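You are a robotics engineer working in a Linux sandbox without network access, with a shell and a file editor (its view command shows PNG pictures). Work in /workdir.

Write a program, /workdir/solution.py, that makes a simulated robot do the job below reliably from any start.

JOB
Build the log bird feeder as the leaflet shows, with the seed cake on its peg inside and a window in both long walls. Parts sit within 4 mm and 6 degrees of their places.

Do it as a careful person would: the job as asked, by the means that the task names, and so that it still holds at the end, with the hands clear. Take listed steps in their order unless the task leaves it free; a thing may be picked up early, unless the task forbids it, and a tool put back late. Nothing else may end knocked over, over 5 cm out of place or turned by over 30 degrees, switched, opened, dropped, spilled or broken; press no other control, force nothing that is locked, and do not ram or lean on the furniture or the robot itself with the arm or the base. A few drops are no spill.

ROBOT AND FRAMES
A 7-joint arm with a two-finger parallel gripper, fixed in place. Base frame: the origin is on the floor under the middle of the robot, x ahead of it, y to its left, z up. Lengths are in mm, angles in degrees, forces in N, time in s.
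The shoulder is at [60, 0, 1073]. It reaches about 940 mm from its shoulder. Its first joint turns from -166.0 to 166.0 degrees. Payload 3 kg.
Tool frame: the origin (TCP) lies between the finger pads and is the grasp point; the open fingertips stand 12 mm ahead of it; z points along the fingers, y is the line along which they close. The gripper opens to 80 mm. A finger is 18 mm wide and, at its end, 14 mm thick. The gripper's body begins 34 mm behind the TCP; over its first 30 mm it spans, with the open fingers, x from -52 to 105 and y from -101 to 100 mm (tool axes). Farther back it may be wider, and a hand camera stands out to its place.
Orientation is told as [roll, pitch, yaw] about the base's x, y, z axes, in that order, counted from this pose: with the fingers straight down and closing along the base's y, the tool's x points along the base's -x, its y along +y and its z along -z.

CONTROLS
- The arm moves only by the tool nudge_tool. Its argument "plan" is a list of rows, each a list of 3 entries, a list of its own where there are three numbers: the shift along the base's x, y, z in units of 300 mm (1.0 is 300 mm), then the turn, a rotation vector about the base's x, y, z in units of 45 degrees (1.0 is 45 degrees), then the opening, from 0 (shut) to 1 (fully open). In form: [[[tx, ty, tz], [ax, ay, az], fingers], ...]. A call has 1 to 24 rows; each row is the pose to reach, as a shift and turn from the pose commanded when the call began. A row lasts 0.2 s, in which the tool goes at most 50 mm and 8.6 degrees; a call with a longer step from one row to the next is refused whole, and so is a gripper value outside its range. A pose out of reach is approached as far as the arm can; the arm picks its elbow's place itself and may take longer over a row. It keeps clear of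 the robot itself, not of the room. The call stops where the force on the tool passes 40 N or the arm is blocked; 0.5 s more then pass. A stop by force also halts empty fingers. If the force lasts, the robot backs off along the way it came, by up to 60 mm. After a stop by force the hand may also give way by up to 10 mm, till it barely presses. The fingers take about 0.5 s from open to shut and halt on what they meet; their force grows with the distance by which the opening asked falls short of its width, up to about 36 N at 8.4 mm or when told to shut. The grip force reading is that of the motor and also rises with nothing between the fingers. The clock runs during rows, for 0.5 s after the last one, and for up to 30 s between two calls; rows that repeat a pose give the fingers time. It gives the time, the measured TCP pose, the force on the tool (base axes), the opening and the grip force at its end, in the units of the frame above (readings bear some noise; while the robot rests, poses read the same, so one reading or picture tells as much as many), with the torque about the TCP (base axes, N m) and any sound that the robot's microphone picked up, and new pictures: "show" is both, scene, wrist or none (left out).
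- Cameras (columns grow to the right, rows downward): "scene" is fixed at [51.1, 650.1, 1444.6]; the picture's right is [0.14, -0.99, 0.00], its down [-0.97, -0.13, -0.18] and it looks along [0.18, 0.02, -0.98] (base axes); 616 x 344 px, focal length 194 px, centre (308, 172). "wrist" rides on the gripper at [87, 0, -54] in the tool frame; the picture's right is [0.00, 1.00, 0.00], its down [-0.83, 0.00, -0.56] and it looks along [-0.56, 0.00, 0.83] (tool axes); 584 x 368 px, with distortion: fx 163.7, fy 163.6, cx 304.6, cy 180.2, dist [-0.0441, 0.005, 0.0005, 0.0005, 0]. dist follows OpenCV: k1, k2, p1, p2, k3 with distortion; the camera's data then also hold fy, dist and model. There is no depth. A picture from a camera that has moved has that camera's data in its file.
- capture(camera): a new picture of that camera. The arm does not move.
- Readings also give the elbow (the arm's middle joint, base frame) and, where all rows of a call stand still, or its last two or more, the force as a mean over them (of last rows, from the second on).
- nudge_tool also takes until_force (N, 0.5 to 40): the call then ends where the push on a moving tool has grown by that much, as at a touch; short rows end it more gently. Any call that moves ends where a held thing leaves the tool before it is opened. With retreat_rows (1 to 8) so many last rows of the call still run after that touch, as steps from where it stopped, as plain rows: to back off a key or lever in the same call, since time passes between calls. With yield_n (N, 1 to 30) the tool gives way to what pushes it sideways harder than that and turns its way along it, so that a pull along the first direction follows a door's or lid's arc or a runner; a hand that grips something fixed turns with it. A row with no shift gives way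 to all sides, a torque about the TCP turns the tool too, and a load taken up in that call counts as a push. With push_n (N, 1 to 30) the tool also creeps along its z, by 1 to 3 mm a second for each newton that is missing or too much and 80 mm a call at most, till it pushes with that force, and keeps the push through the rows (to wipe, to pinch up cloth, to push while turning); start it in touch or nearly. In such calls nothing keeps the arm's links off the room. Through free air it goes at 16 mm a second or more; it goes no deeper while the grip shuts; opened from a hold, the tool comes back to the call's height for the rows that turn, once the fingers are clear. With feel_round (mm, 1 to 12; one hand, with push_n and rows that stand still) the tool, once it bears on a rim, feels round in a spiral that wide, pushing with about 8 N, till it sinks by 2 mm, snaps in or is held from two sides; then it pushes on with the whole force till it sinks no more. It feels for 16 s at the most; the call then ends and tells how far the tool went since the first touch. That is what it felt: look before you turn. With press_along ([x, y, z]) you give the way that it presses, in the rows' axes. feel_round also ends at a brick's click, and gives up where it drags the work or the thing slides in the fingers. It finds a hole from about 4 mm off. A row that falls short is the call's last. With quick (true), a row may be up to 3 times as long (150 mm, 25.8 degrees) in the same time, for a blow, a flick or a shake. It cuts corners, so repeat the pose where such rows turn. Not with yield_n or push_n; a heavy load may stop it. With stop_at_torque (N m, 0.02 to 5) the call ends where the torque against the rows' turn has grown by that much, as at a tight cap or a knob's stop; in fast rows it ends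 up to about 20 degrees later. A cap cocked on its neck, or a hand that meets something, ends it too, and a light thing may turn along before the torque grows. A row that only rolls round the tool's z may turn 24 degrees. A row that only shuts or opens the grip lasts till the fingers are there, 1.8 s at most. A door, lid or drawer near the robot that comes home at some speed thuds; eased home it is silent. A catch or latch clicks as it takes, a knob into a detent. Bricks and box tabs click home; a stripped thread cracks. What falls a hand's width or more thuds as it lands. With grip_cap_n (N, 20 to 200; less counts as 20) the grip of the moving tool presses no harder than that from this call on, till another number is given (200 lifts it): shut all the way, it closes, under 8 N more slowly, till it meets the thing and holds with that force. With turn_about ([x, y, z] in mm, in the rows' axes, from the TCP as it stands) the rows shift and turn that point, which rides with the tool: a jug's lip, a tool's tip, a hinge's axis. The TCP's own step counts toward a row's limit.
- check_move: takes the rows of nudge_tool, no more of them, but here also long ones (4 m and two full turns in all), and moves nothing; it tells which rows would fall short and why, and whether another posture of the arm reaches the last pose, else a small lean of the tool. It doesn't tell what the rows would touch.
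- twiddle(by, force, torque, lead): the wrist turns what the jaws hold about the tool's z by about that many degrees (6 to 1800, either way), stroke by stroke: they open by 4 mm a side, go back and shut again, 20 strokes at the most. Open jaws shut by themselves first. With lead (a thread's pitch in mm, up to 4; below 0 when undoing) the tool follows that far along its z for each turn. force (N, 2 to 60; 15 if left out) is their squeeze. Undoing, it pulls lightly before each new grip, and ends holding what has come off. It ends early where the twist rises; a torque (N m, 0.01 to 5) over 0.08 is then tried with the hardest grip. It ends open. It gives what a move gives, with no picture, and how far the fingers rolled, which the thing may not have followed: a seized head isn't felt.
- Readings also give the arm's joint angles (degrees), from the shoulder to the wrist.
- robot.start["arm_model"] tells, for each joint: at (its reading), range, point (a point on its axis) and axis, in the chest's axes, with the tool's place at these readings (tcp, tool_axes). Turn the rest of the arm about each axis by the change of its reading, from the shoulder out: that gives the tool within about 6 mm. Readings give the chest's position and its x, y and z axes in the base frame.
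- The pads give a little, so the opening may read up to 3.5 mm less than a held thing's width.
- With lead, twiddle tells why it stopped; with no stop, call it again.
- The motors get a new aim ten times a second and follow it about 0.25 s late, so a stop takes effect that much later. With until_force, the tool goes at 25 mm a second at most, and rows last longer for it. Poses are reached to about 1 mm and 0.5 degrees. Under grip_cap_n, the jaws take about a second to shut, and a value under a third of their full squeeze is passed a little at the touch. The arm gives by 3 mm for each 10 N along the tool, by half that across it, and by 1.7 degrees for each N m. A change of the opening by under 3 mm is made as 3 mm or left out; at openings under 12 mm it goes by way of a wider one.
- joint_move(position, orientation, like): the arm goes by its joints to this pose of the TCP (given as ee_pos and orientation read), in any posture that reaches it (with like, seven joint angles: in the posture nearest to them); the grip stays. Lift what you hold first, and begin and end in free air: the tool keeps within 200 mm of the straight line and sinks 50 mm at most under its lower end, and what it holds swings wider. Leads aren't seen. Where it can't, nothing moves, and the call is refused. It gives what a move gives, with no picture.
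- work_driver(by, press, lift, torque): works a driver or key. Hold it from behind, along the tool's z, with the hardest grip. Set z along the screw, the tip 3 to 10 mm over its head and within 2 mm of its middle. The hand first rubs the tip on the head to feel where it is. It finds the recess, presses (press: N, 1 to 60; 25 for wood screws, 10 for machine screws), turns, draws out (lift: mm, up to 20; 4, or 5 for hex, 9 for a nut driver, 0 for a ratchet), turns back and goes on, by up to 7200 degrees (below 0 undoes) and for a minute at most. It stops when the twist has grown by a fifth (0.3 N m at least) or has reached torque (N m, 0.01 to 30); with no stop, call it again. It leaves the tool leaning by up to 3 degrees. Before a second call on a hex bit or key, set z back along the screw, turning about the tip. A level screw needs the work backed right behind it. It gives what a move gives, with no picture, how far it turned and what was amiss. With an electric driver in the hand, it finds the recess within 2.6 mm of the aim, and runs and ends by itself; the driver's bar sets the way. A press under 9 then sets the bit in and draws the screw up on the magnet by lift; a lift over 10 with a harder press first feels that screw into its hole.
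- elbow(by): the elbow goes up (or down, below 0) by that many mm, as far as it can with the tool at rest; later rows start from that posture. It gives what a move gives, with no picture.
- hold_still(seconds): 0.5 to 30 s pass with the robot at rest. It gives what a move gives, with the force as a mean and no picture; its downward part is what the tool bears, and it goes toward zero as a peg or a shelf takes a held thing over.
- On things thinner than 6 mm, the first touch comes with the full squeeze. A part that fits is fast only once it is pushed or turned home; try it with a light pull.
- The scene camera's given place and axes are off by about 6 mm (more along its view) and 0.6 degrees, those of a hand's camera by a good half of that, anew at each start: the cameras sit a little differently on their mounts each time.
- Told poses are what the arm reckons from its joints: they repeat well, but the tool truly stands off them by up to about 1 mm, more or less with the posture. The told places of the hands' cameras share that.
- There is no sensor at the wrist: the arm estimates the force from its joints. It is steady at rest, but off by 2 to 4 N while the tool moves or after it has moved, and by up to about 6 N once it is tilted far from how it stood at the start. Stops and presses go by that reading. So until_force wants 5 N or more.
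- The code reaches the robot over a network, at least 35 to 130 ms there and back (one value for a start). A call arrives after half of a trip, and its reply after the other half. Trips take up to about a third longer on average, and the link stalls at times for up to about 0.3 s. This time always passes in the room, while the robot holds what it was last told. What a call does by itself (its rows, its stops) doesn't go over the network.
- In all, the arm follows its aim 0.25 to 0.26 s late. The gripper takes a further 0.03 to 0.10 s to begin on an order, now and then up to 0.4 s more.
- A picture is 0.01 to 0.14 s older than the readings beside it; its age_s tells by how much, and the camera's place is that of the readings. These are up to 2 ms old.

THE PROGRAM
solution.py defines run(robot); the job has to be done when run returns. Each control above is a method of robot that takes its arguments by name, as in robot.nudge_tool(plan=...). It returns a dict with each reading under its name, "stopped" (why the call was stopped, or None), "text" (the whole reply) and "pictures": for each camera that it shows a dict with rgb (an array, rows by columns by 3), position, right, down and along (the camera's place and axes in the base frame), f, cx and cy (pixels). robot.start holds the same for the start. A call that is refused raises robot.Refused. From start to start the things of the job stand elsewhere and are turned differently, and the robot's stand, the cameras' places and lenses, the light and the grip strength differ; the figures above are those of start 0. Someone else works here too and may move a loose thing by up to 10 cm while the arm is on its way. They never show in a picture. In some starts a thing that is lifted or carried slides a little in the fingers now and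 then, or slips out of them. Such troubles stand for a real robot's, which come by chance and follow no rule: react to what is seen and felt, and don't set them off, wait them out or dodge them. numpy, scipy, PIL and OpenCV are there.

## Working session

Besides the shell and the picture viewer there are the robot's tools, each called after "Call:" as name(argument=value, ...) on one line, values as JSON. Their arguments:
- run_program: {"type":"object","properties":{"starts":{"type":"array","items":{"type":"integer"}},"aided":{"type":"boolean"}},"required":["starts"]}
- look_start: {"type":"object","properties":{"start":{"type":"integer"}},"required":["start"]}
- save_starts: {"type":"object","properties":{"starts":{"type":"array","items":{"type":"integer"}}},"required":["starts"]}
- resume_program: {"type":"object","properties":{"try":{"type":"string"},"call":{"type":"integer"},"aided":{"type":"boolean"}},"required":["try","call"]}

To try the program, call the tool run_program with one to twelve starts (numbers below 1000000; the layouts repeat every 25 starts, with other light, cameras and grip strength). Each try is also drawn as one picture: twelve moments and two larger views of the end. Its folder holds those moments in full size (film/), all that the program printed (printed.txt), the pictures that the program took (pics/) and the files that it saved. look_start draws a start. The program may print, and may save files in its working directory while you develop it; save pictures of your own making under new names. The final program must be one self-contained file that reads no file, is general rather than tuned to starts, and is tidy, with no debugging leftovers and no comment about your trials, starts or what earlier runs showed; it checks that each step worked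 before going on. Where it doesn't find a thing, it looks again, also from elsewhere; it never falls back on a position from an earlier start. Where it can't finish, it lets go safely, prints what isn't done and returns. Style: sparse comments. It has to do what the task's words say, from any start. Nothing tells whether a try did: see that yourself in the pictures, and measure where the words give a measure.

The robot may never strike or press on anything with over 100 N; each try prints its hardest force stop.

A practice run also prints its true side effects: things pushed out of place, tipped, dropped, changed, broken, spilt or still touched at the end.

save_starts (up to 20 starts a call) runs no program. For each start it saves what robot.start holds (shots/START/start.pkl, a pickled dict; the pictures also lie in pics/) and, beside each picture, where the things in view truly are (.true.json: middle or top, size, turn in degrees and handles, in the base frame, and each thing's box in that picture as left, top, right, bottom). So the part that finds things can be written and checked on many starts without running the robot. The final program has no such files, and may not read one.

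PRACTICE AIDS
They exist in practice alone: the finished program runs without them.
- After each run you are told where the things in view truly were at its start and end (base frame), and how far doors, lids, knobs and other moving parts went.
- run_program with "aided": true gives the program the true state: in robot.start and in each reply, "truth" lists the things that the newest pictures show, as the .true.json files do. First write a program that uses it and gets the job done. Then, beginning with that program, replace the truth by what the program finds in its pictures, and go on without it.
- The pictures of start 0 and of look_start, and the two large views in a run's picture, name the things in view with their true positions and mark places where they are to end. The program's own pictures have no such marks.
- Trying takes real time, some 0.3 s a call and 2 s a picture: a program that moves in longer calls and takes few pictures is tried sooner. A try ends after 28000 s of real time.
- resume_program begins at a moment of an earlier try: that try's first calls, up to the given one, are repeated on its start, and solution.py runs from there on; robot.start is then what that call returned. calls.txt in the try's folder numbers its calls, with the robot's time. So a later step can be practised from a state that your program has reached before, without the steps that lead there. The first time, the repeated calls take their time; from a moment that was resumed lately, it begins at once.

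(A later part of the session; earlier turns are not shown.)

View /workdir/runs/037_start324/film.png

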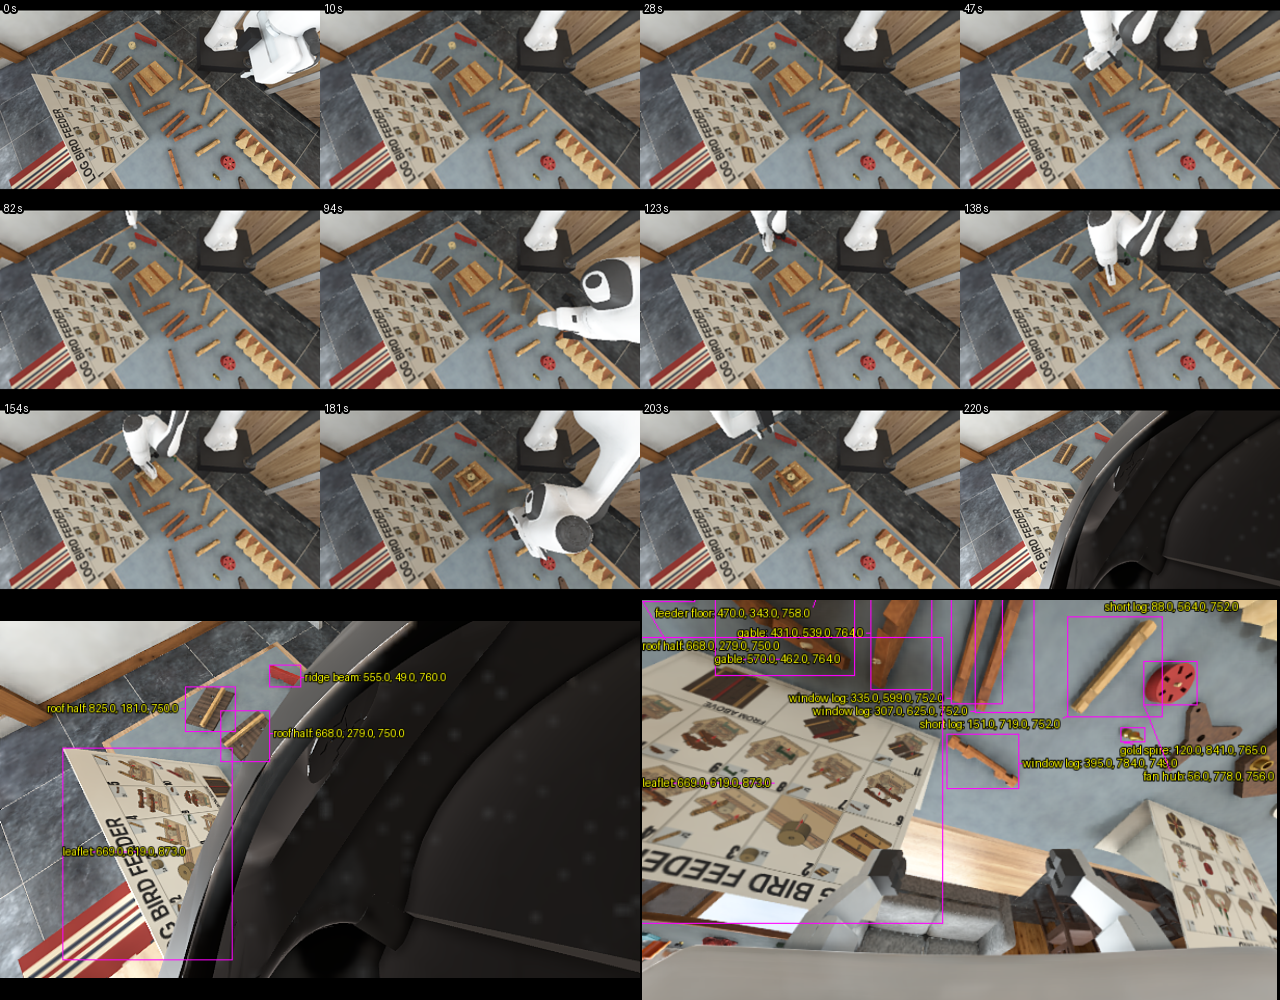

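```bash
cd /workdir && sed -n 1,300p src/b_vision.py
```

```text
# ---------------------------------------------------------------- pictures

CAMERA = np.array([86.6, 0, -53.7])
PADS = np.array([(4.4, 45.5, 1.6), (4.4, -45.5, 1.6)])
TONES = np.array([[0.267, 0.267, 0.267], [1, 0, -1], [1, -1, 0]], np.float32)


def finger_solids(width, pad=0.0):
    solids = []
    for d in (1, -1):
        inner = width / 2 - pad
        outer = width / 2 + pad
        solids.append(box((-9 - pad, 9 + pad), (d * inner, d * (outer + 14.5)), (-6.5 - pad, 12 + pad)))
        solids.append(box((-10 - pad, 10 + pad), (d * (inner + 4), d * (outer + 26.5)), (-36, -5))
                      + [plane((0, d * 18, 11), (0, d * (outer + 15.5), -6))])
    return solids


class Blocker(Shape):
    """A shape that only ever stands in the way."""

    def __init__(self, solids, low, high):
        self.solids, self.low, self.high = [np.array(s, float) for s in solids], np.array(low), np.array(high)


class View:
    """A picture of the hand camera; `mount` holds the shared correction of the camera's place."""

    def __init__(self, picture, tool, width, mount):
        self.lens, self.mount = {k: v for k, v in picture.items() if k != "rgb"}, mount
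        axes = np.array([picture[k] for k in ("right", "down", "along")]).T
        self.told = shift(*picture["position"])
        self.told[:3, :3] = Rotation.from_matrix(axes).as_matrix()
        self.tool = moved(tool, self.told[:3, 3] - apply(tool, CAMERA))
        self.image = cv2.GaussianBlur(picture["rgb"].astype(np.int16) * 64, (0, 0), 0.6)
        self.hand = Blocker(finger_solids(width, 1.5) + [box((-24, 24), (-110, 110), (-100, -33))],
                            (-25, -110, -100), (25, 110, 15))

    @property
    def pose(self):
        return self.told @ self.mount

    @property
    def eye(self):
        return self.pose[:3, 3]

    def project(self, points):
        p = self.lens
        local = apply(inv(self.pose), points)
        depth = np.maximum(local[..., 2], 1e-3)
        x, y = np.clip(local[..., 0] / depth, -3, 3), np.clip(local[..., 1] / depth, -3, 3)
        k1, k2, p1, p2, k3 = p.get("dist", np.zeros(5))
        r2 = x * x + y * y
        scale = 1 + r2 * (k1 + r2 * (k2 + r2 * k3))
        return np.stack([(x * scale + 2 * p1 * x * y + p2 * (r2 + 2 * x * x)) * p["f"] + p["cx"],
                         (y * scale + p1 * (r2 + 2 * y * y) + 2 * p2 * x * y) * p.get("fy", p["f"]) + p["cy"]], -1)

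    def framed(self, pixels, border=5):
        rows, columns = self.image.shape[:2]
        x, y = pixels[..., 0], pixels[..., 1]
        return (x > border) & (y > border) & (x < columns - 1 - border) & (y < rows - 1 - border)

    def sees(self, points, bodies=()):
        """Which points lie in the picture, hidden neither by the hand nor by the bodies."""
        seen = np.nonzero(self.framed(self.project(points)))[0]
        for shape, pose in [(self.hand, self.tool)] + [(b.shape, b.pose) for b in bodies]:
            back = inv(pose)
            seen = seen[~shape.hides(apply(back, points[seen]), apply(back, self.eye))]
        return seen

    def colours(self, pixels, how=cv2.INTER_LINEAR):
        return cv2.remap(self.image, pixels.astype(np.float32), None, how) / np.float32(64)

    def overlook(self, points):
        """The colours at a grid of points, and how steeply they are seen; 0 where they aren't."""
        pixels, rays = self.project(points), self.eye - points
        fingertips = self.project(apply(self.tool, (11, 0, 14)))[1] - 4
        steepness = rays[..., 2] / np.sqrt(np.einsum("...a,...a", rays, rays))
        return self.colours(pixels), np.float32(steepness * (self.framed(pixels, 2) & (pixels[..., 1] < fingertips)))

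    def edge_strength(self, pixels, normals, reach):
        """The picture's gradient across each edge point, in half pixels out to `reach`."""
        steps = np.arange(-np.ceil(reach) - 1, np.ceil(reach) + 1.1, 0.5)
        line = pixels[:, None] + steps[:, None] * normals[:, None]
        side = 0.8 * normals[:, None, ::-1] * (1, -1)
        profile = sum(self.colours(line + d * side, cv2.INTER_CUBIC) for d in (1, -1)) @ TONES.T / 2
        return steps[1:-1], norm(profile[:, 2:] - profile[:, :-2])

    def find_edges(self, pixels, normals, reach):
        steps, strength = self.edge_strength(pixels, normals, reach)
        inner = strength[:, 1:-1]
        peaks = np.where((inner >= strength[:, :-2]) & (inner > strength[:, 2:]), inner, 0)
        best = (np.sqrt(peaks) * np.exp(-(steps[1:-1] / reach) ** 2)).argmax(1)
        rows = np.arange(len(best))
        a, b, c = (strength[rows, best + k] for k in range(3))
        return steps[best + 1] + 0.5 * np.clip(0.5 * (a - c) / np.minimum(a - 2 * b + c, -1e-6), -1, 1), peaks[rows, best]


class Part:
    def __init__(self, kind, pose):
        self.kind, self.pose, self.score = kind, pose, 0.0
        self.step = self.slot = None
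        self.propped = self.doubtful = False

    @property
    def shape(self):
        return SHAPES[self.kind]

    @property
    def middle(self):
        return apply(self.pose, self.shape.middle)

    @property
    def skin(self):
        return apply(self.pose, self.shape.skin)

    def near(self, others, margin=60):
        return [o for o in others if o is not self and norm(o.middle - self.middle) < o.shape.radius + self.shape.radius + margin]


def visible_edges(part, view, others):
    shape = part.shape
    towards = apply(inv(part.pose), view.eye) - shape.points
    outline = ((shape.left * towards).sum(1) > 0) != ((shape.right * towards).sum(1) > 0)
    chosen = np.nonzero(outline | ~shape.rounded)[0]
    return chosen[view.sees(apply(part.pose, shape.points[chosen]), [part] + part.near(others))]


def edge_geometry(part, view, chosen):
    """Edge points, their pixels and normals in the picture, and pixels moved per mm along each base axis."""
    points = apply(part.pose, part.shape.points[chosen])
    pixels = view.project(points)
    rates = (view.project(points[:, None] + 0.05 * np.eye(3)) - pixels[:, None]) / 0.05
    along = np.einsum("na,nab->nb", part.shape.along[chosen] @ part.pose[:3, :3].T, rates)
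    normals = along[:, ::-1] * (-1, 1) / (norm(along)[:, None] + 1e-9)
    return points, pixels, normals, np.einsum("nab,nb->na", rates, normals)


def edge_terms(part, view, chosen, reach):
    points, pixels, normals, rates = edge_geometry(part, view, chosen)
    error, strength = view.find_edges(pixels, normals, reach)
    weight = np.minimum(strength / 14, 1) ** 2 * np.maximum(1 - (error / reach) ** 2, 0) ** 2 / (1 + (error / (0.35 * reach)) ** 2)
    return points, rates, error, weight


def twist_rates(points, rates, centre):
    return np.hstack([rates, np.radians(np.cross(points - centre, rates))])


FLAT, PROPPED = np.array([20, 20, 1e-3, 1e-3, 1e-3, 20]), np.array([20, 20, 4, 4, 4, 20])


def fit(parts, views, others=(), reaches=(4, 3, 2, 1.5), slack=FLAT, axes=np.eye(3)):
    """Moves the parts as one onto their edges in the pictures; `slack` is their freedom along and about `axes`."""
    basis = np.kron(np.eye(2), axes)
    stiffness = basis @ np.diag(1 / np.asarray(slack, float) ** 2) @ basis.T
    total = np.zeros(6)
    for i, reach in enumerate(reaches):
        if i == 0 or reach >= 3 and len(parts) == 1 or i == len(reaches) - 2:
            seen = [(part, view, visible_edges(part, view, [*parts, *others])) for part in parts for view in views]
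        lhs, rhs, middle = stiffness.copy(), -stiffness @ total, parts[0].middle
        for part, view, chosen in seen:
            if len(chosen):
                points, rates, error, weight = edge_terms(part, view, chosen, reach)
                jacobian = twist_rates(points, rates, middle)
                lhs += jacobian.T @ (jacobian * weight[:, None])
                rhs += jacobian.T @ (weight * error)
        step = np.linalg.solve(lhs, rhs)
        total += step
        for part in parts:
            part.pose = shift(*middle + step[:3]) @ turn(step[3:]) @ shift(*-middle) @ part.pose


def locate_camera(views):
    """A first guess of the camera's place on its mount, from where the dark pads of the open fingers show."""
    view, spots = views[0], []
    pads, brightest = apply(view.tool, PADS), np.max([v.image[..., 1] for v in views], axis=0)
    for x, y in view.project(pads).astype(int):
        window = brightest[y - 40:y + 40, x - 50:x + 50]
        _, _, stats, centres = cv2.connectedComponentsWithStats(np.uint8(window < 0.7 * window.min() + 0.3 * np.median(window)))
        spots.append(centres[1 + stats[1:, cv2.CC_STAT_AREA].argmax()] + (x - 50, y - 40))

    def misfit(place):
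        view.mount[:3, 3] = place
        return (view.project(pads) - spots).ravel()

    misfit(least_squares(misfit, np.zeros(3)).x)


def calibrate(parts, views, table, reaches, stiffness=0.3):
    """Fits the camera's mount, the table's height and the parts lying on it together; returns that height."""
    mount, place = views[0].mount, shift(*views[0].mount[:3, 3])
    prior = np.repeat([stiffness, 20 + 10 * stiffness], 3)
    for i, reach in enumerate(reaches):
        if i % 2 == 0:
            seen = [(k, view, visible_edges(part, view, parts)) for k, part in enumerate(parts) for view in views
                    if norm(part.middle - view.eye) < 2.2 * (view.eye[2] - table)]
        size = 7 + 3 * len(parts)
        lhs, rhs = np.eye(size) * 0.01, np.zeros(size)
        lhs[:6, :6] += np.diag(prior)
        rhs[:6] -= prior * np.concatenate(gap(place, mount))
        for k, view, chosen in seen:
            if len(chosen):
                points, rates, error, weight = edge_terms(parts[k], view, chosen, reach)
                camera = -twist_rates(points, rates, view.eye) @ np.kron(np.eye(2), view.pose[:3, :3])
                jacobian = np.hstack([camera, twist_rates(points, rates, parts[k].middle)[:, [2, 0, 1, 5]]])
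                index = np.r_[:7, 7 + 3 * k:10 + 3 * k]
                lhs[np.ix_(index, index)] += jacobian.T @ (jacobian * weight[:, None])
                rhs[index] += jacobian.T @ (weight * error)
        step = np.linalg.solve(lhs, rhs)
        mount[:] = mount @ shift(*step[:3]) @ turn(step[3:6])
        table += step[6]
        for part, (dx, dy, yaw) in zip(parts, step[7:].reshape(-1, 3)):
            middle = part.middle
            part.pose = shift(*middle + (dx, dy, step[6])) @ turn(Z, yaw) @ shift(*-middle) @ part.pose
    return table


# ---------------------------------------------------------------- finding parts

# Hue and its tolerance, then the ranges of saturation and of brightness, all relative to the table's mat.
HUES = {PALE: (57, 9, (0.33, 1.2), (-0.5, 1)), BOARD: (56, 9, (0.36, 1.2), (-0.6, 0.6)), RUST: (42, 9, (0.42, 1.6), (-1.6, 0.35)),
        DARK: (42, 20, (0.15, 0.5), (-1.5, -0.1)), SEED: (66, 10, (0.22, 0.8), (-0.3, 1)), RED: (4, 18, (0.5, 3), (-2.5, 0)),
        GREEN: (130, 35, (0.25, 2), (-2, 0.2)), MAT: (0, 1e4, (-1, 0.03), (-1, 1)), PAPER: (50, 25, (0.14, 0.3), (0, 1))}
CELL = 3.0
SHADE = 0.8
HOUSE, FOUND, SURE = 0.2, 0.3, 0.55  # the least evidence for the house, for a part, and for a part beyond doubt


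def tint(rgb, mat):
    logs = np.log(np.maximum(rgb, 4) / mat).astype(np.float32)
    red, blue = logs[..., 0] - logs[..., 1], logs[..., 2] - logs[..., 1]
    return np.degrees(np.arctan2(-blue, red)), np.hypot(red, blue), logs[..., 1]


def likeness(tints, hue, shade=0.0):
    angle, saturation, brightness = tints
    centre, spread, (dull, vivid), (dim, bright) = HUES[hue]
    outside = (np.maximum(np.maximum(dull - saturation, saturation - vivid), 0) / 0.07) ** 2
    outside += (np.maximum(np.maximum(dim - shade - brightness, brightness - bright), 0) / 0.2) ** 2
    return np.exp(-outside - (wrap(angle - centre) / spread) ** 4 / 2)


def resting(kind, roll=0, pitch=0):
    """The part's pose when it lies at the origin, rolled about its length or stood on end."""
    pose = turn(Y, pitch) @ turn(X, roll)
    corners = apply(pose, SHAPES[kind].corners)
    middle = apply(pose, SHAPES[kind].middle)
    return shift(-middle[0], -middle[1], -corners[:, 2].min()) @ pose


def grid(low, high, height, cell):
    x, y = np.meshgrid(*(np.arange(a, b, cell) for a, b in zip(low, high)))
    return np.dstack([x, y, np.full(x.shape, height)])


class Mosaic:
    """The table from above, put together from the views that look at each spot most steeply."""

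    def __init__(self, views, low, high, height, cell=CELL):
        self.low, self.cell, self.points = np.array(low, float), cell, grid(low, high, height, cell)
        self.rgb, self.steepness = np.zeros(self.points.shape, np.float32), np.zeros(self.points.shape[:2], np.float32)
        total = self.steepness + np.float32(1e-20)
        for view in views:
            rows, columns = self.cells(view.eye + np.outer((-1.7, 1.7), X + Y) * (view.eye[2] - height))
            window = np.s_[rows[0]:rows[1] + 1, columns[0]:columns[1] + 1]
            rgb, steepness = view.overlook(self.points[window])
            weight = steepness ** 14
            self.rgb[window] += rgb * weight[..., None]
            total[window] += weight
            self.steepness[window] = np.maximum(self.steepness[window], steepness)
        self.rgb /= total[..., None]

    def covered(self, parts, margin):
        """The cells within `margin` of the parts' outlines."""
        mask = np.zeros(self.rgb.shape[:2], np.uint8)
        for part in parts:
            corners = (apply(part.pose, part.shape.corners)[:, :2] - self.low) / self.cell
            cv2.fillConvexPoly(mask, cv2.convexHull(np.round(corners * 16).astype(np.int32)), 1, shift=4)
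        return cv2.distanceTransform(1 - mask, cv2.DIST_L2, 5) <= margin / self.cell

    def cells(self, points):
        index = np.round((np.asarray(points)[..., :2] - self.low) / self.cell).astype(int)
        return np.clip(index[..., 1], 0, len(self.rgb) - 1), np.clip(index[..., 0], 0, self.rgb.shape[1] - 1)


def footprint_kernels(shape, pose):
    """For each colour of the part's top, a kernel that rewards it inside and punishes it around."""
    half = int(shape.radius / CELL) + 5
    top = np.full((2 * half + 1,) * 2, -1)
    spots = apply(pose, shape.spots)
    upward = np.nonzero(shape.normals @ pose[2, :3] > 0.3)[0]
    for k in upward[np.argsort(spots[upward, 2])]:
        column, row = np.round(spots[k, :2] / CELL).astype(int) + half
        top[row - 1:row + 2, column - 1:column + 2] = shape.hues[k]
    outline = cv2.convexHull(np.round((apply(pose, shape.corners)[:, :2] / CELL + half) * 16).astype(np.int32))
    body = cv2.fillConvexPoly(np.zeros(top.shape, np.uint8), outline, 1, shift=4)
    ring = (cv2.dilate(body, np.ones((7, 7))) - cv2.dilate(body, np.ones((3, 3)))).astype(np.float32)
```

```bash
cd /workdir && sed -n 300,590p src/b_vision.py
```

```text
    ring = (cv2.dilate(body, np.ones((7, 7))) - cv2.dilate(body, np.ones((3, 3)))).astype(np.float32)
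    ring[:, ~body.any(0)] *= body.sum(1).max() / body.sum(0).max() / 2 + 0.5
    kernels = {hue: ((top == hue) & (body > 0)).astype(np.float32) for hue in set(top[body > 0]) - {-1}}
    kernels = {hue: k for hue, k in kernels.items() if k.sum() > 0.08 * body.sum()}
    main = max(kernels, key=lambda hue: kernels[hue].sum())
    kernels = {hue: k / k.sum() / len(kernels) for hue, k in kernels.items()}
    kernels[main] -= 0.7 * ring / ring.sum()
    return kernels


def best_matches(mosaic, maps, kernels, yaws, count, apart, least=0.3):
    best, best_yaw = np.full(mosaic.rgb.shape[:2], -1, np.float32), np.zeros(mosaic.rgb.shape[:2])
    for yaw in yaws:
        score = 0
        for hue, kernel in kernels.items():
            spin = cv2.getRotationMatrix2D((len(kernel) // 2,) * 2, -float(yaw), 1)
            score = score + cv2.filter2D(maps[hue], -1, cv2.warpAffine(kernel, spin, kernel.shape), borderType=cv2.BORDER_CONSTANT)
        best_yaw[score > best] = yaw
        best = np.maximum(best, score)
    for _ in range(count):
        cell = np.unravel_index(best.argmax(), best.shape)
        if best[cell] < least:
            return
        yield mosaic.points[cell][:2], best_yaw[cell]
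        offset = (mosaic.points - mosaic.points[cell]) @ turn(Z, best_yaw[cell])[:3, :3]
        best[(abs(offset[..., 0]) < apart[0]) & (abs(offset[..., 1]) < apart[1])] = -1


def edge_share(parts, views, others):
    """The share of the parts' edges that the pictures show, with most weight on the least supported direction."""
    found, expected = np.zeros((3, 3)), np.eye(3) * 1e-3
    for part, view in itertools.product(parts, views):
        chosen = visible_edges(part, view, [*parts, *others])
        if len(chosen) >= 10:
            points, pixels, normals, rates = edge_geometry(part, view, chosen)
            error, strength = view.find_edges(pixels, normals, 2)
            jacobian = twist_rates(points, rates, parts[0].middle)[:, [0, 1, 5 if parts[0].kind != "cake" else 2]] / np.median(norm(rates))
            expected += jacobian.T @ jacobian
            found += jacobian.T @ (jacobian * (np.clip(strength / 4 - 0.5, 0, 1) * np.exp(-(error / 0.9) ** 2))[:, None])
    shares = np.linalg.eigvals(np.linalg.solve(expected, found)).real
    return float(shares.min() + shares.mean()) / 2


def visible_faces(part, view, others):
    """Points on the faces that the picture should show, and their colours."""
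    spots, normals = apply(part.pose, part.shape.spots), part.shape.normals @ part.pose[:3, :3].T
    facing = np.nonzero((normals * (view.eye - spots)).sum(1) > 0.4 * norm(view.eye - spots))[0]
    facing = facing[view.sees(spots[facing], [part] + part.near(others))]
    return spots[facing], part.shape.hues[facing]


def colour_share(parts, views, others, mat):
    """The share of the parts' faces that show their colours."""
    matches = [[0]]
    for part, view in itertools.product(parts, views):
        spots, hues = visible_faces(part, view, [*parts, *others])
        if len(spots):
            tints = tint(view.colours(view.project(spots)[None])[0], mat)
            matches += [likeness(tints, hue, SHADE)[hues == hue] for hue in set(hues)]
    return float(np.concatenate(matches).mean())


def evidence(parts, views, others, mat):
    return edge_share(parts, views, others) * colour_share(parts, views, others, mat)


def nearest_views(views, point, count):
    views = [v for v in views if len(v.sees(point + 20 * np.array([X, -X, Y, -Y]))) > 2]
    return sorted(views, key=lambda v: norm(v.eye - point))[:count]


def overlap(a, b):
    return bool(a.near([b], 0)) and (b.shape.distance(apply(inv(b.pose) @ a.pose, a.shape.spots)) < 1.5).mean() > 0.08


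def settle(part, views, others, mat, coarse=4):
    """Fits a loose part to the nearest views and scores it."""
    close = nearest_views(views, part.middle, 3)
    scale = max([1] + [300 / norm(v.eye - part.middle) for v in close])
    slack = (PROPPED if part.propped or abs(part.pose[2, 0]) > 0.9 else FLAT) * (1, 1, 1, 1, 1, 1e-4 if part.kind == "cake" else 1)
    fit([part], close, others, (coarse * scale, 0.75 * coarse * scale, 3, 2, 1.5), slack)
    part.score = evidence([part], close, others, mat)
    return part


def prop(part, others, table):
    """Lifts a part that lies on the table onto the others in its way, to the line that bears its middle highest."""
    xs = np.linspace(-1, 1, 20) * part.shape.high[0]
    points = (np.vstack([p.skin for p in others]) - (*part.middle[:2], table)) @ turn(Z, heading(part.pose[:, 0]))[:3, :3]
    points = points[abs(points[:, 1]) < 7]
    tops = np.array([points[abs(points[:, 0] - x) < 4.5, 2].max(initial=0) for x in xs])
    slopes = (tops[10:] - tops[:10, None]) / (xs[10:] - xs[:10, None])
    heights = tops[10:] - slopes * xs[10:]
    tilt = np.degrees(np.arctan(slopes.flat[heights.argmax()]))
    part.pose, part.propped = moved(part.pose, heights.max() * Z, tilt * np.cross(part.pose[:3, 0], Z)), True
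    return part


def guesses(family, spot, yaw, table):
    for kind, roll in family:
        for flip in (0, 180) if kind in ("floor", "roof half") or roll % 180 else (0,):
            yield Part(kind, shift(spot[0], spot[1], table) @ turn(Z, yaw + flip) @ resting(kind, roll))


def freedom(part, views, others, table, mat):
    """The share of the ground just round the part that shows no unknown wood."""
    outline = np.vstack([part.skin[::25] * (1, 1, 0) + (dx, dy, table) for dx in (-10, 10) for dy in (-10, 10)])
    pixels = [(view, view.project(outline[view.sees(outline, [part] + part.near(others))])) for view in nearest_views(views, part.middle, 3)]
    return np.concatenate([[1]] + [warmth(view.colours(seen[None])[0], mat) < 0.42 for view, seen in pixels if len(seen)]).mean()


def tell_window(part, views, others, mat):
    """Settles on which side a window log is cut out, by what shows through it; it stays doubtful if the views don't tell."""
    wood = {}
    for kind, z in (("notch-up log", 21.5), ("notch-down log", 2.5)):
        gap_points, shares = np.array(list(itertools.product(np.linspace(-22, 22, 9), (-4, 0, 4), [z]))), [[0.5] * 6]
        for view in nearest_views(views, part.middle, 8):
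            eye = apply(inv(part.pose), view.eye)
            beyond = gap_points + 40 * (gap_points - eye) / norm(gap_points - eye)[:, None]
            clear = apply(part.pose, gap_points[~np.any([SHAPES[kind].hides(beyond + d * Y, eye) for d in (1.5, -1.5)], axis=0)])
            pixels = view.project(clear[view.sees(clear, part.near(others))])
            shares += [likeness(tint(view.colours(pixels[None])[0], mat), RUST, SHADE)] if len(pixels) else []
        wood[kind] = np.concatenate(shares).mean()
    part.doubtful = np.ptp(list(wood.values())) < 0.35
    part.kind = part.kind if part.doubtful else min(wood, key=wood.get)


def identify(part, family, views, others, table, mat):
    """The member of the family that fits best about where this part lies."""
    tried = []
    for nudge in ((0, 0), (0, 7), (0, -7), (10, 0), (-10, 0), (0, 13), (0, -13)):
        yaw = heading(part.pose[:, 0])
        for guess in guesses(family, part.middle + turn(Z, yaw)[:3, :2] @ nudge, yaw, table):
            tried.append(settle(prop(guess, others, table) if part.propped else guess, views, others, mat))
        best = max(tried, key=lambda p: p.score)
        if best.score > SURE:
            break
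        part = best if best.score > FOUND else part
    if best.score < SURE:
        best.score *= min(freedom(best, views, others, table, mat) / 0.9, 1) ** 4
    if piece(best.kind) == "window log":
        tell_window(best, views, others, mat)
    return best


def distinct(parts, known):
    """The best of the parts first, without those that stand in another's place."""
    kept = []
    for part in sorted(parts, key=lambda p: -p.score):
        if not any(overlap(part, p) or overlap(p, part) for p in [*kept, *known]):
            kept.append(part)
    return kept


def candidates(kind, roll, count, views, low, high, table, mat, known, lift=0):
    """Spots and headings where the colours of a part show, if it lies this high over the table."""
    shape, rest = SHAPES[kind], resting(kind, roll)
    extent = np.ptp(apply(rest, shape.corners), axis=0)
    mosaic = Mosaic(views, low, high, table + lift + (10 if kind == "roof half" else min(0.7 * extent[2], 24)))
    kernels, tints, unclaimed = footprint_kernels(shape, rest), tint(mosaic.rgb, mat), ~mosaic.covered(known, 3)
    maps = {hue: likeness(tints, hue) * np.maximum(unclaimed, 0.5 * (lift > 0)) for hue in kernels}
    yaws = [0] if kind == "cake" else np.arange(0, 360 if kind in ("floor", "roof half") or roll % 180 else 180, 4)
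    return best_matches(mosaic, maps, kernels, yaws, count, extent * (0.5, 0.8, 0))


def detect(family, count, views, low, high, table, mat, known=(), least=0.2, lifts=(0,)):
    """Finds up to `count` parts on the table or, with lifts, on the known ones; a family lists look-alikes as (kind, roll)."""
    found = []
    for (kind, roll), lift in itertools.product(family, lifts):
        for spot, yaw in candidates(kind, roll, 2 * count + 2, views, low, high, table, mat, known, lift) if roll % 90 == 0 else ():
            found += [settle(prop(p, known, table) if lift else p, views, known, mat) for p in guesses([(kind, roll)], spot, yaw, table)]
    chosen = distinct([p for p in found if p.score > least / 5], known)[:count + 4]
    for k, part in enumerate(chosen):
        others = [p for p in chosen if p is not part and p.score > FOUND / 2] + list(known)
        chosen[k] = identify(part, family, views, others, table, mat)
    return distinct([p for p in chosen if p.score > least], known)[:count]


def fit_house(house, moves, views, others, mat):
    """The evidence for the house and its parts as fitted, from the best of the moves."""
    trials = [[Part(p.kind, move @ p.pose) for p in house] for move in moves]
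    for trial in trials:
        fit(trial, views, trial[0].near(others), (6, 4, 2.5, 1.5), (3, 3, 0.3, 1e-3, 1e-3, 2))
    return max(((evidence(trial, views, others, mat), trial) for trial in trials), key=lambda pair: pair[0])


def house_moves(house, view, others, mat, count):
    """Shifts and turns on the table that bring the house's colours to where the picture shows them, the best first."""
    centre, floor, options = house[0].middle, house[0].shape, []
    tints = tint(view.image / np.float32(64), mat)
    maps = np.array([cv2.GaussianBlur(likeness(tints, hue, SHADE), (0, 0), 2) for hue in range(len(HUES))])
    offsets = grid((-132, -132), (133, 133), 0, 6).reshape(-1, 3)
    rim = np.array([(x, y, 0) for x, y in itertools.product(*np.linspace(floor.low - 9, floor.high + 9, 16).T[:2])])
    rim = rim[floor.distance(rim) > 8]
    for yaw in range(-60, 61, 5):
        spin = shift(*centre) @ turn(Z, yaw) @ shift(*-centre)
        turned = [Part(p.kind, spin @ p.pose) for p in house]
        spots, hues = map(np.concatenate, zip(*(visible_faces(p, view, turned + others) for p in turned)))
        around = apply(turned[0].pose, rim)
        around, every = around[view.sees(around, turned + others)], len(spots) // 150 + 1
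        spots, hues = np.vstack([spots[::every], around]), np.concatenate([hues[::every], np.full(len(around), MAT)])
        pixels = view.project(spots + offsets[:, None])
        x, y = np.moveaxis(np.int32(pixels * view.framed(pixels)[..., None]), -1, 0)
        scores = maps[hues, y, x].mean(1)
        options.append((scores.max(), shift(*offsets[scores.argmax()]) @ spin))
    return [move for _, move in sorted(options, key=lambda option: -option[0])[:count]]


def find_leaflet(views, low, high, table, mat, facing):
    """The leaflet, in a list; it stands like a tent and is found by its lower edge on the mat."""
    mosaic = Mosaic(views, low, high, table + 5)
    maps = {hue: likeness(tint(mosaic.rgb, mat), hue) for hue in (PAPER, MAT)}
    x, y = np.meshgrid(*[np.arange(-80, 81) * CELL] * 2)
    sheet = (abs(x) < 210) & (y > 0) & (y < 40)
    around = (abs(x) < 235) & (y > -20) & (y < 40) & ~sheet
    sheet, around = np.float32(sheet / sheet.sum()), np.float32(around / around.sum())
    kernels = {PAPER: sheet - around, MAT: around - sheet}
    for spot, yaw in best_matches(mosaic, maps, kernels, facing - 90 + np.arange(-60, 61, 2), 1, (0, 0), 0.8):
        leaflet = Part("leaflet", shift(*spot, table) @ turn(Z, yaw))
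        fit([leaflet], sorted(views, key=lambda v: norm(v.eye - leaflet.pose[:3, 3]))[:5], reaches=(6, 4, 3, 2))
        return [leaflet]
    return []


class Ground:
    """The extent of the mat, and points that outline unknown things on it."""

    def __init__(self, views, low, high, table, mat, known):
        self.mosaic = Mosaic(views, low, high, table, 6.0)
        claimed = np.any([self.mosaic.covered([p], np.clip(0.6 * p.shape.high[2], 12, 30)) for p in known], axis=0)
        bare = (likeness(tint(self.mosaic.rgb, mat), MAT) > 0.5) & (self.mosaic.steepness > 0.6)
        _, labels = cv2.connectedComponents(cv2.erode(np.uint8(bare), np.ones((3, 3))))
        beside = labels[self.mosaic.covered(known[:1], 60) & (labels > 0)]
        outline = cv2.convexHull(cv2.findNonZero(np.uint8(labels == np.bincount(beside, minlength=2).argmax())))
        self.mat = cv2.fillConvexPoly(np.zeros_like(labels, np.uint8), outline, 1) > 0
        heights, misfits = np.r_[8:80:8, 80:280:20], []
        solid = unknown = self.mat & ~claimed
        for height in heights:
            rgb, steepness = map(np.array, zip(*(view.overlook(np.resize(self.mosaic.points[solid] + height * Z, (solid.sum() // 500 + 1, 500, 3)))
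                                                 for view in views)))
            rgb, seen = rgb.reshape(len(views), -1, 3)[:, :solid.sum()], steepness.reshape(len(views), -1)[:, :solid.sum()] > 0.45
            colours, spread, filled = np.log(rgb + 10), np.full(solid.shape, 0.4), solid.copy()
            colours -= (colours * seen[..., None]).sum(0) / (seen.sum(0)[..., None] + 1e-6)
            spread[solid] = np.minimum(((norm(colours) * seen).sum(0) + 0.05) / np.maximum(seen.sum(0) - 1, 0.1), 0.4)
            filled[solid] = ~((likeness(tint(rgb, mat), MAT) > 0.5) & seen).any(0)
            solid, unknown = filled, filled if height == heights[0] else unknown
            misfits.append(np.where(solid, cv2.blur(spread * unknown, (7, 7)), np.inf))
        tops = cv2.dilate(np.float32(heights[np.argmin(misfits, axis=0)] * unknown), np.ones((3, 3)))
        self.clutter = self.mosaic.points[unknown] + np.outer(tops[unknown] + 8, Z)

    def explain(self, part):
        """Forgets the unknown things that were this part."""
        points = apply(inv(part.pose), self.clutter * (1, 1, 0) + part.middle * Z)
        self.clutter = self.clutter[part.shape.distance(points) > 24]

    def holds(self, points):
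        return self.mat[self.mosaic.cells(points)].all(-1)


def warmth(rgb, mat):
    red, _, blue = np.moveaxis(rgb / mat, -1, 0)
    return (red - blue) / (red + 0.16)


def table_height(views, low, high, mat):
    """The height at which the views agree best on the wooden things."""
    def agreement(height):
        rgb, steepness = map(np.array, zip(*(view.overlook(grid(low, high, height, 8.0)) for view in views)))
        seen = steepness > 0.6
        warm = np.clip(warmth(rgb, mat) - 0.23, 0, 0.2) * seen
        pairs = warm.sum(0) ** 2 - (warm ** 2).sum(0)
        return pairs.sum() / (((warm ** 2).sum(0) * (seen.sum(0) - 1)).sum() + 1e-6)

    rough = max(np.arange(560, views[0].eye[2] - 150, 20), key=agreement)
    return max(rough + np.arange(-16, 17, 2), key=agreement) - 10


def find_table(views, low, high):
    """The table's height and the colour of its grey mat; the hand's white body shows the light's colour."""
    grey = np.median([view.image[-8:, 250:350] for view in views], axis=(0, 1, 2)) / 64 * (0.68, 0.73, 0.76)
    table = table_height(views, low, high, grey)
    mosaic = Mosaic(views, low, high, table, 6.0)
    around = cv2.blur(np.float32(warmth(mosaic.rgb, grey) > 0.33), (20, 20)) > 0.15
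    plain = np.vstack([mosaic.rgb[around & (tint(mosaic.rgb, grey)[1] < 0.1) & (mosaic.steepness > 0.6)], grey])
    return table, np.median(plain[plain[:, 1] >= np.percentile(plain[:, 1], 35)], axis=0)
```

```bash
cd /workdir/w && cat hooks.py exp_drop.py ed.py show.py
```

```text
_wrap(Builder, "do_step", lambda b, k: _checkpoint(b, k))
_wrap(Builder, "survey", None, lambda b, c, r: L("survey z %.2f" % b.scene.table, V6(np.eye(4), b.arm.mount), "floor", b.scene.floor.middle, "%.1f" % heading(b.scene.floor.pose[:, 0]), " ".join("%s:%.0f" % (p.kind[:7], 100 * p.score) for p in b.scene.loose)))
_wrap(Builder, "pick", lambda b, g: L("pick", g.part.kind, g.part.middle.round(), "c%.1f" % g.cost, GD(g.tool), "open %.0f" % g.opening), lambda b, c, r, g: r or L("  PICK FAILED", b.arm.width))
_wrap(Builder, "still_there", lambda b, p, v: p.pose, lambda b, c, r, p, v: (L("  there", r, p.kind, "%.2f" % p.score, V6(c, p.pose)), _rec("there", b, v, p)))
_wrap(Builder, "track_held", lambda b, v: b.held, lambda b, c, r, v: (L("  held %.2f" % b.carried.score, V6(c, b.held), "w", b.arm.width), _rec("held", b, v, b.carried)))
_fh = fit_house
def fit_house(*a): r = _fh(*a); _S.hs = getattr(_S, "hs", []) + [round(r[0], 2)]; return r
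_wrap(Builder, "track_house", lambda b, v: (setattr(_S, "hs", []), b.scene.floor.pose)[1], lambda b, c, r, v: L("  house", r, _S.hs, V6(c, b.scene.floor.pose)))
_wrap(Builder, "slot_pose", None, lambda b, c, r, k, s, v: (L("  slot", V6(b.scene.floor.pose @ s, r)), _rec("slot", b, v, b.carried)))
_wrap(Builder, "check_seat", lambda b, p, v: (_S.__dict__.update(sv=v), p.pose)[1], lambda b, c, r, p, v: (L("  seated" if p in b.scene.house else "  NOT SEATED", "%.2f" % p.score, V6(b.scene.floor.pose @ p.slot, p.pose)), _rec("seated", b, v, p)))
_wrap(Builder, "set_aside", lambda b, k: L("  SET ASIDE"))
def _miss(b): return [(k[0], b.lacking(k)) for k in FAMILIES if b.lacking(k)]
_wrap(Builder, "search", lambda b, a: (L("  SEARCH", _miss(b), a), list(b.scene.loose))[1], lambda b, c, r, a: L("  SEARCHED", [(p.kind, p.middle.round(), round(p.score, 2), p.pose[2, :3], p.propped) for p in b.scene.loose if p not in c], "missing", _miss(b)))
def _spot(b, c, r, views, *a):
    L("   spotted", len(views), a[1:], [(p.kind, p.middle.round(), round(p.score, 2), p.pose[2, :3], p.propped) for p in r])
    b.scene.loose += r
    for v in views[:4]: _rec("spot", b, v, r[0] if r else None)
    b.scene.loose = [p for p in b.scene.loose if p not in r]
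    _S.nspot = getattr(_S, "nspot", 0) + 1
    pickle.dump(dict(scene=b.scene, mat=b.mat, views=[(v.n, v.tool, v.w) for v in views], mount=b.arm.mount, args=a), open(f"spot_{_S.nspot}.pkl", "wb"))
_wrap(Builder, "spot_missing", None, _spot)
_wrap(Builder, "find_house", lambda b: b.scene.floor.pose, lambda b, c, r: L("  HOUSE MOVED", V6(c, b.scene.floor.pose)))
_wrap(Builder, "review", None, lambda b, c, r, v, k: r and (L("  GONE", [(p.kind, p.middle) for p in r]), _rec("gone", b, v)))
_wrap(Builder, "back_off", lambda b, p, a: L("  BACK OFF", V6(p, b.arm.pose), b.arm.width))
def _ins(b, seat, *a): _S.seat = seat; _S.b = b; L("  insert from", V6(seat, b.arm.pose @ b.held))
def _ins2(b, c, r, seat, *a): _S.seat = None; L("  inserted" if r else "  INSERT FAILED")
_wrap(Builder, "insert", _ins, _ins2)
_S.seat = None
def _run2(a, c, r, poses, **k):
    if _S.seat is not None: L("    ", "down" if k else "ring", V6(_S.seat, a.pose @ _S.b.held), _S.last["wrist_force"])
_wrap(Arm, "run", None, _run2)
_wrap(Arm, "grip", None, lambda a, c, r, o, **k: o or L("  grip", a.width, _S.last["finger_force"]))
_wrap(Arm, "straighten", lambda a: _S.last["joint angles"], lambda a, c, r: L("  straighten", c, _S.last["joint angles"]))
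_wrap(Builder, "travel", None, lambda b, c, r, g: r or L("  TRAVEL FAILED", polar(g), polar(b.arm.pose), _S.last["joint angles"], [_S.last[k] for k in _S.last if "reach" in k]))
_wrap(Builder, "look_at", None, lambda b, c, r, *a: None)
_wrap(Builder, "track_held", lambda b, v: b.held, lambda b, c, r, v: (abs(V6(c, b.held)).max() > 2.5 or b.carried.score < 0.4) and L("  SLID", b.carried.kind, "%.2f" % b.carried.score, V6(c, b.held)))
_wrap(Builder, "inspect", lambda b: _checkpoint(b, 10))
def _build(b):
    arm, scene = b.arm, b.scene
    for kind in OPT["kinds"].split("/")[int(START) % 2].replace("_", " ").split(","):
        L("#### TEST", kind)
        g = min((scene.grasp(p, scene.others(p)) for p in scene.loose if p.kind == kind and p.pose[2, 2] > .99), key=lambda g: g.cost)
        if not b.pick(g): continue
        spot = scene.free_spot(b.carried, b.held, 24, 0)
        if not b.carry(spot.pose, 80): continue
        aim = arm.aim; side = 1 if (aim[:3, 1] @ (aim[:3, 3] - SHOULDER)) < 0 else -1
        arm.move(aim @ turn(X, 65 * side)); arm.grip(40); arm.move(aim); arm.grip(0)
        known = [p for p in scene.loose if p is not b.carried]
        b.holding()
        for k in range(6):
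            new = [p for p in scene.loose if piece(p.kind) == piece(kind) and not any(norm(p.middle - q.middle) < 8 for q in known)]
            if not new: L("#### LOST"); break
            p = new[0]; L("#### STATE", p.kind, p.middle, p.pose[2, :3], p.score)
            if p.pose[2, 2] > 0.99: break
            g = scene.next_grasp(p)
            if g.tool is None: L("#### NO GRASP"); break
            if b.pick(g): b.set_aside(0)
            if g.part is not p: known.append(g.part)
Builder.build = _build
def sub(f,a,b):
    f='/workdir/'+{'a':'src/a_shapes.py','b':'src/b_vision.py','c':'src/c_plan.py','d':'src/d_arm.py','e':'src/e_build.py'}.get(f,f)
    s=open(f).read(); assert s.count(a)==1,(f,s.count(a),a); open(f,'w').write(s.replace(a,b))
def between(f,a,b,new):
    f='/workdir/'+{'a':'src/a_shapes.py','b':'src/b_vision.py','c':'src/c_plan.py','d':'src/d_arm.py','e':'src/e_build.py'}.get(f,f)
    s=open(f).read(); assert s.count(a)==1,(f,s.count(a),a); i=s.index(a); j=s.index(b,i+1) if b else len(s); open(f,'w').write(s[:i]+new+s[j:])
"""show.py RUN i j ... : overlays of recorded fits (no indices: list them)"""
from base import *
import sys
def records(run):
    folder=glob.glob(f'/workdir/runs/{run}*')[0]
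    rec=pickle.load(open(folder+'/rec.pkl','rb')); start,replies=pickle.load(open(folder+'/replies.pkl','rb'))
    caps=[o['pictures']['wrist'] for n,k,o in replies if n=='capture']
    pics=sorted(glob.glob(folder+'/pics/*_wrist.png'),key=lambda f:int(os.path.basename(f).split('_')[0]))[-len(caps):]
    def get(i):
        r=rec[i]; p=dict(caps[r['pic']-1]); p['rgb']=cv2.imread(pics[r['pic']-1])[:,:,::-1].copy()
        return r,View(p,r['tool'],r['width'],r['mount']),[Part(k,q) for k,q,_ in r['parts']]
    return rec,get
if __name__=='__main__':
    rec,get=records(sys.argv[1])
    if len(sys.argv)==2: print(' | '.join('%d %s %s'%(i,r['tag'],''.join(k[:7] for k,_,w in r['parts'] if w=='me')) for i,r in enumerate(rec)))
    else:
        K=float(os.environ.get('K',2)); crop=tuple(map(int,os.environ.get('C','20,300,140,470').split(','))); ims=[]
        for i in map(int,sys.argv[2:]):
            r,v,P=get(i); ims.append(overlay(v,P if not os.environ.get('RAW') else [],K,crop))
        sheet(ims,min(len(ims),int(os.environ.get('N',2))),'/workdir/w/a.png')
```

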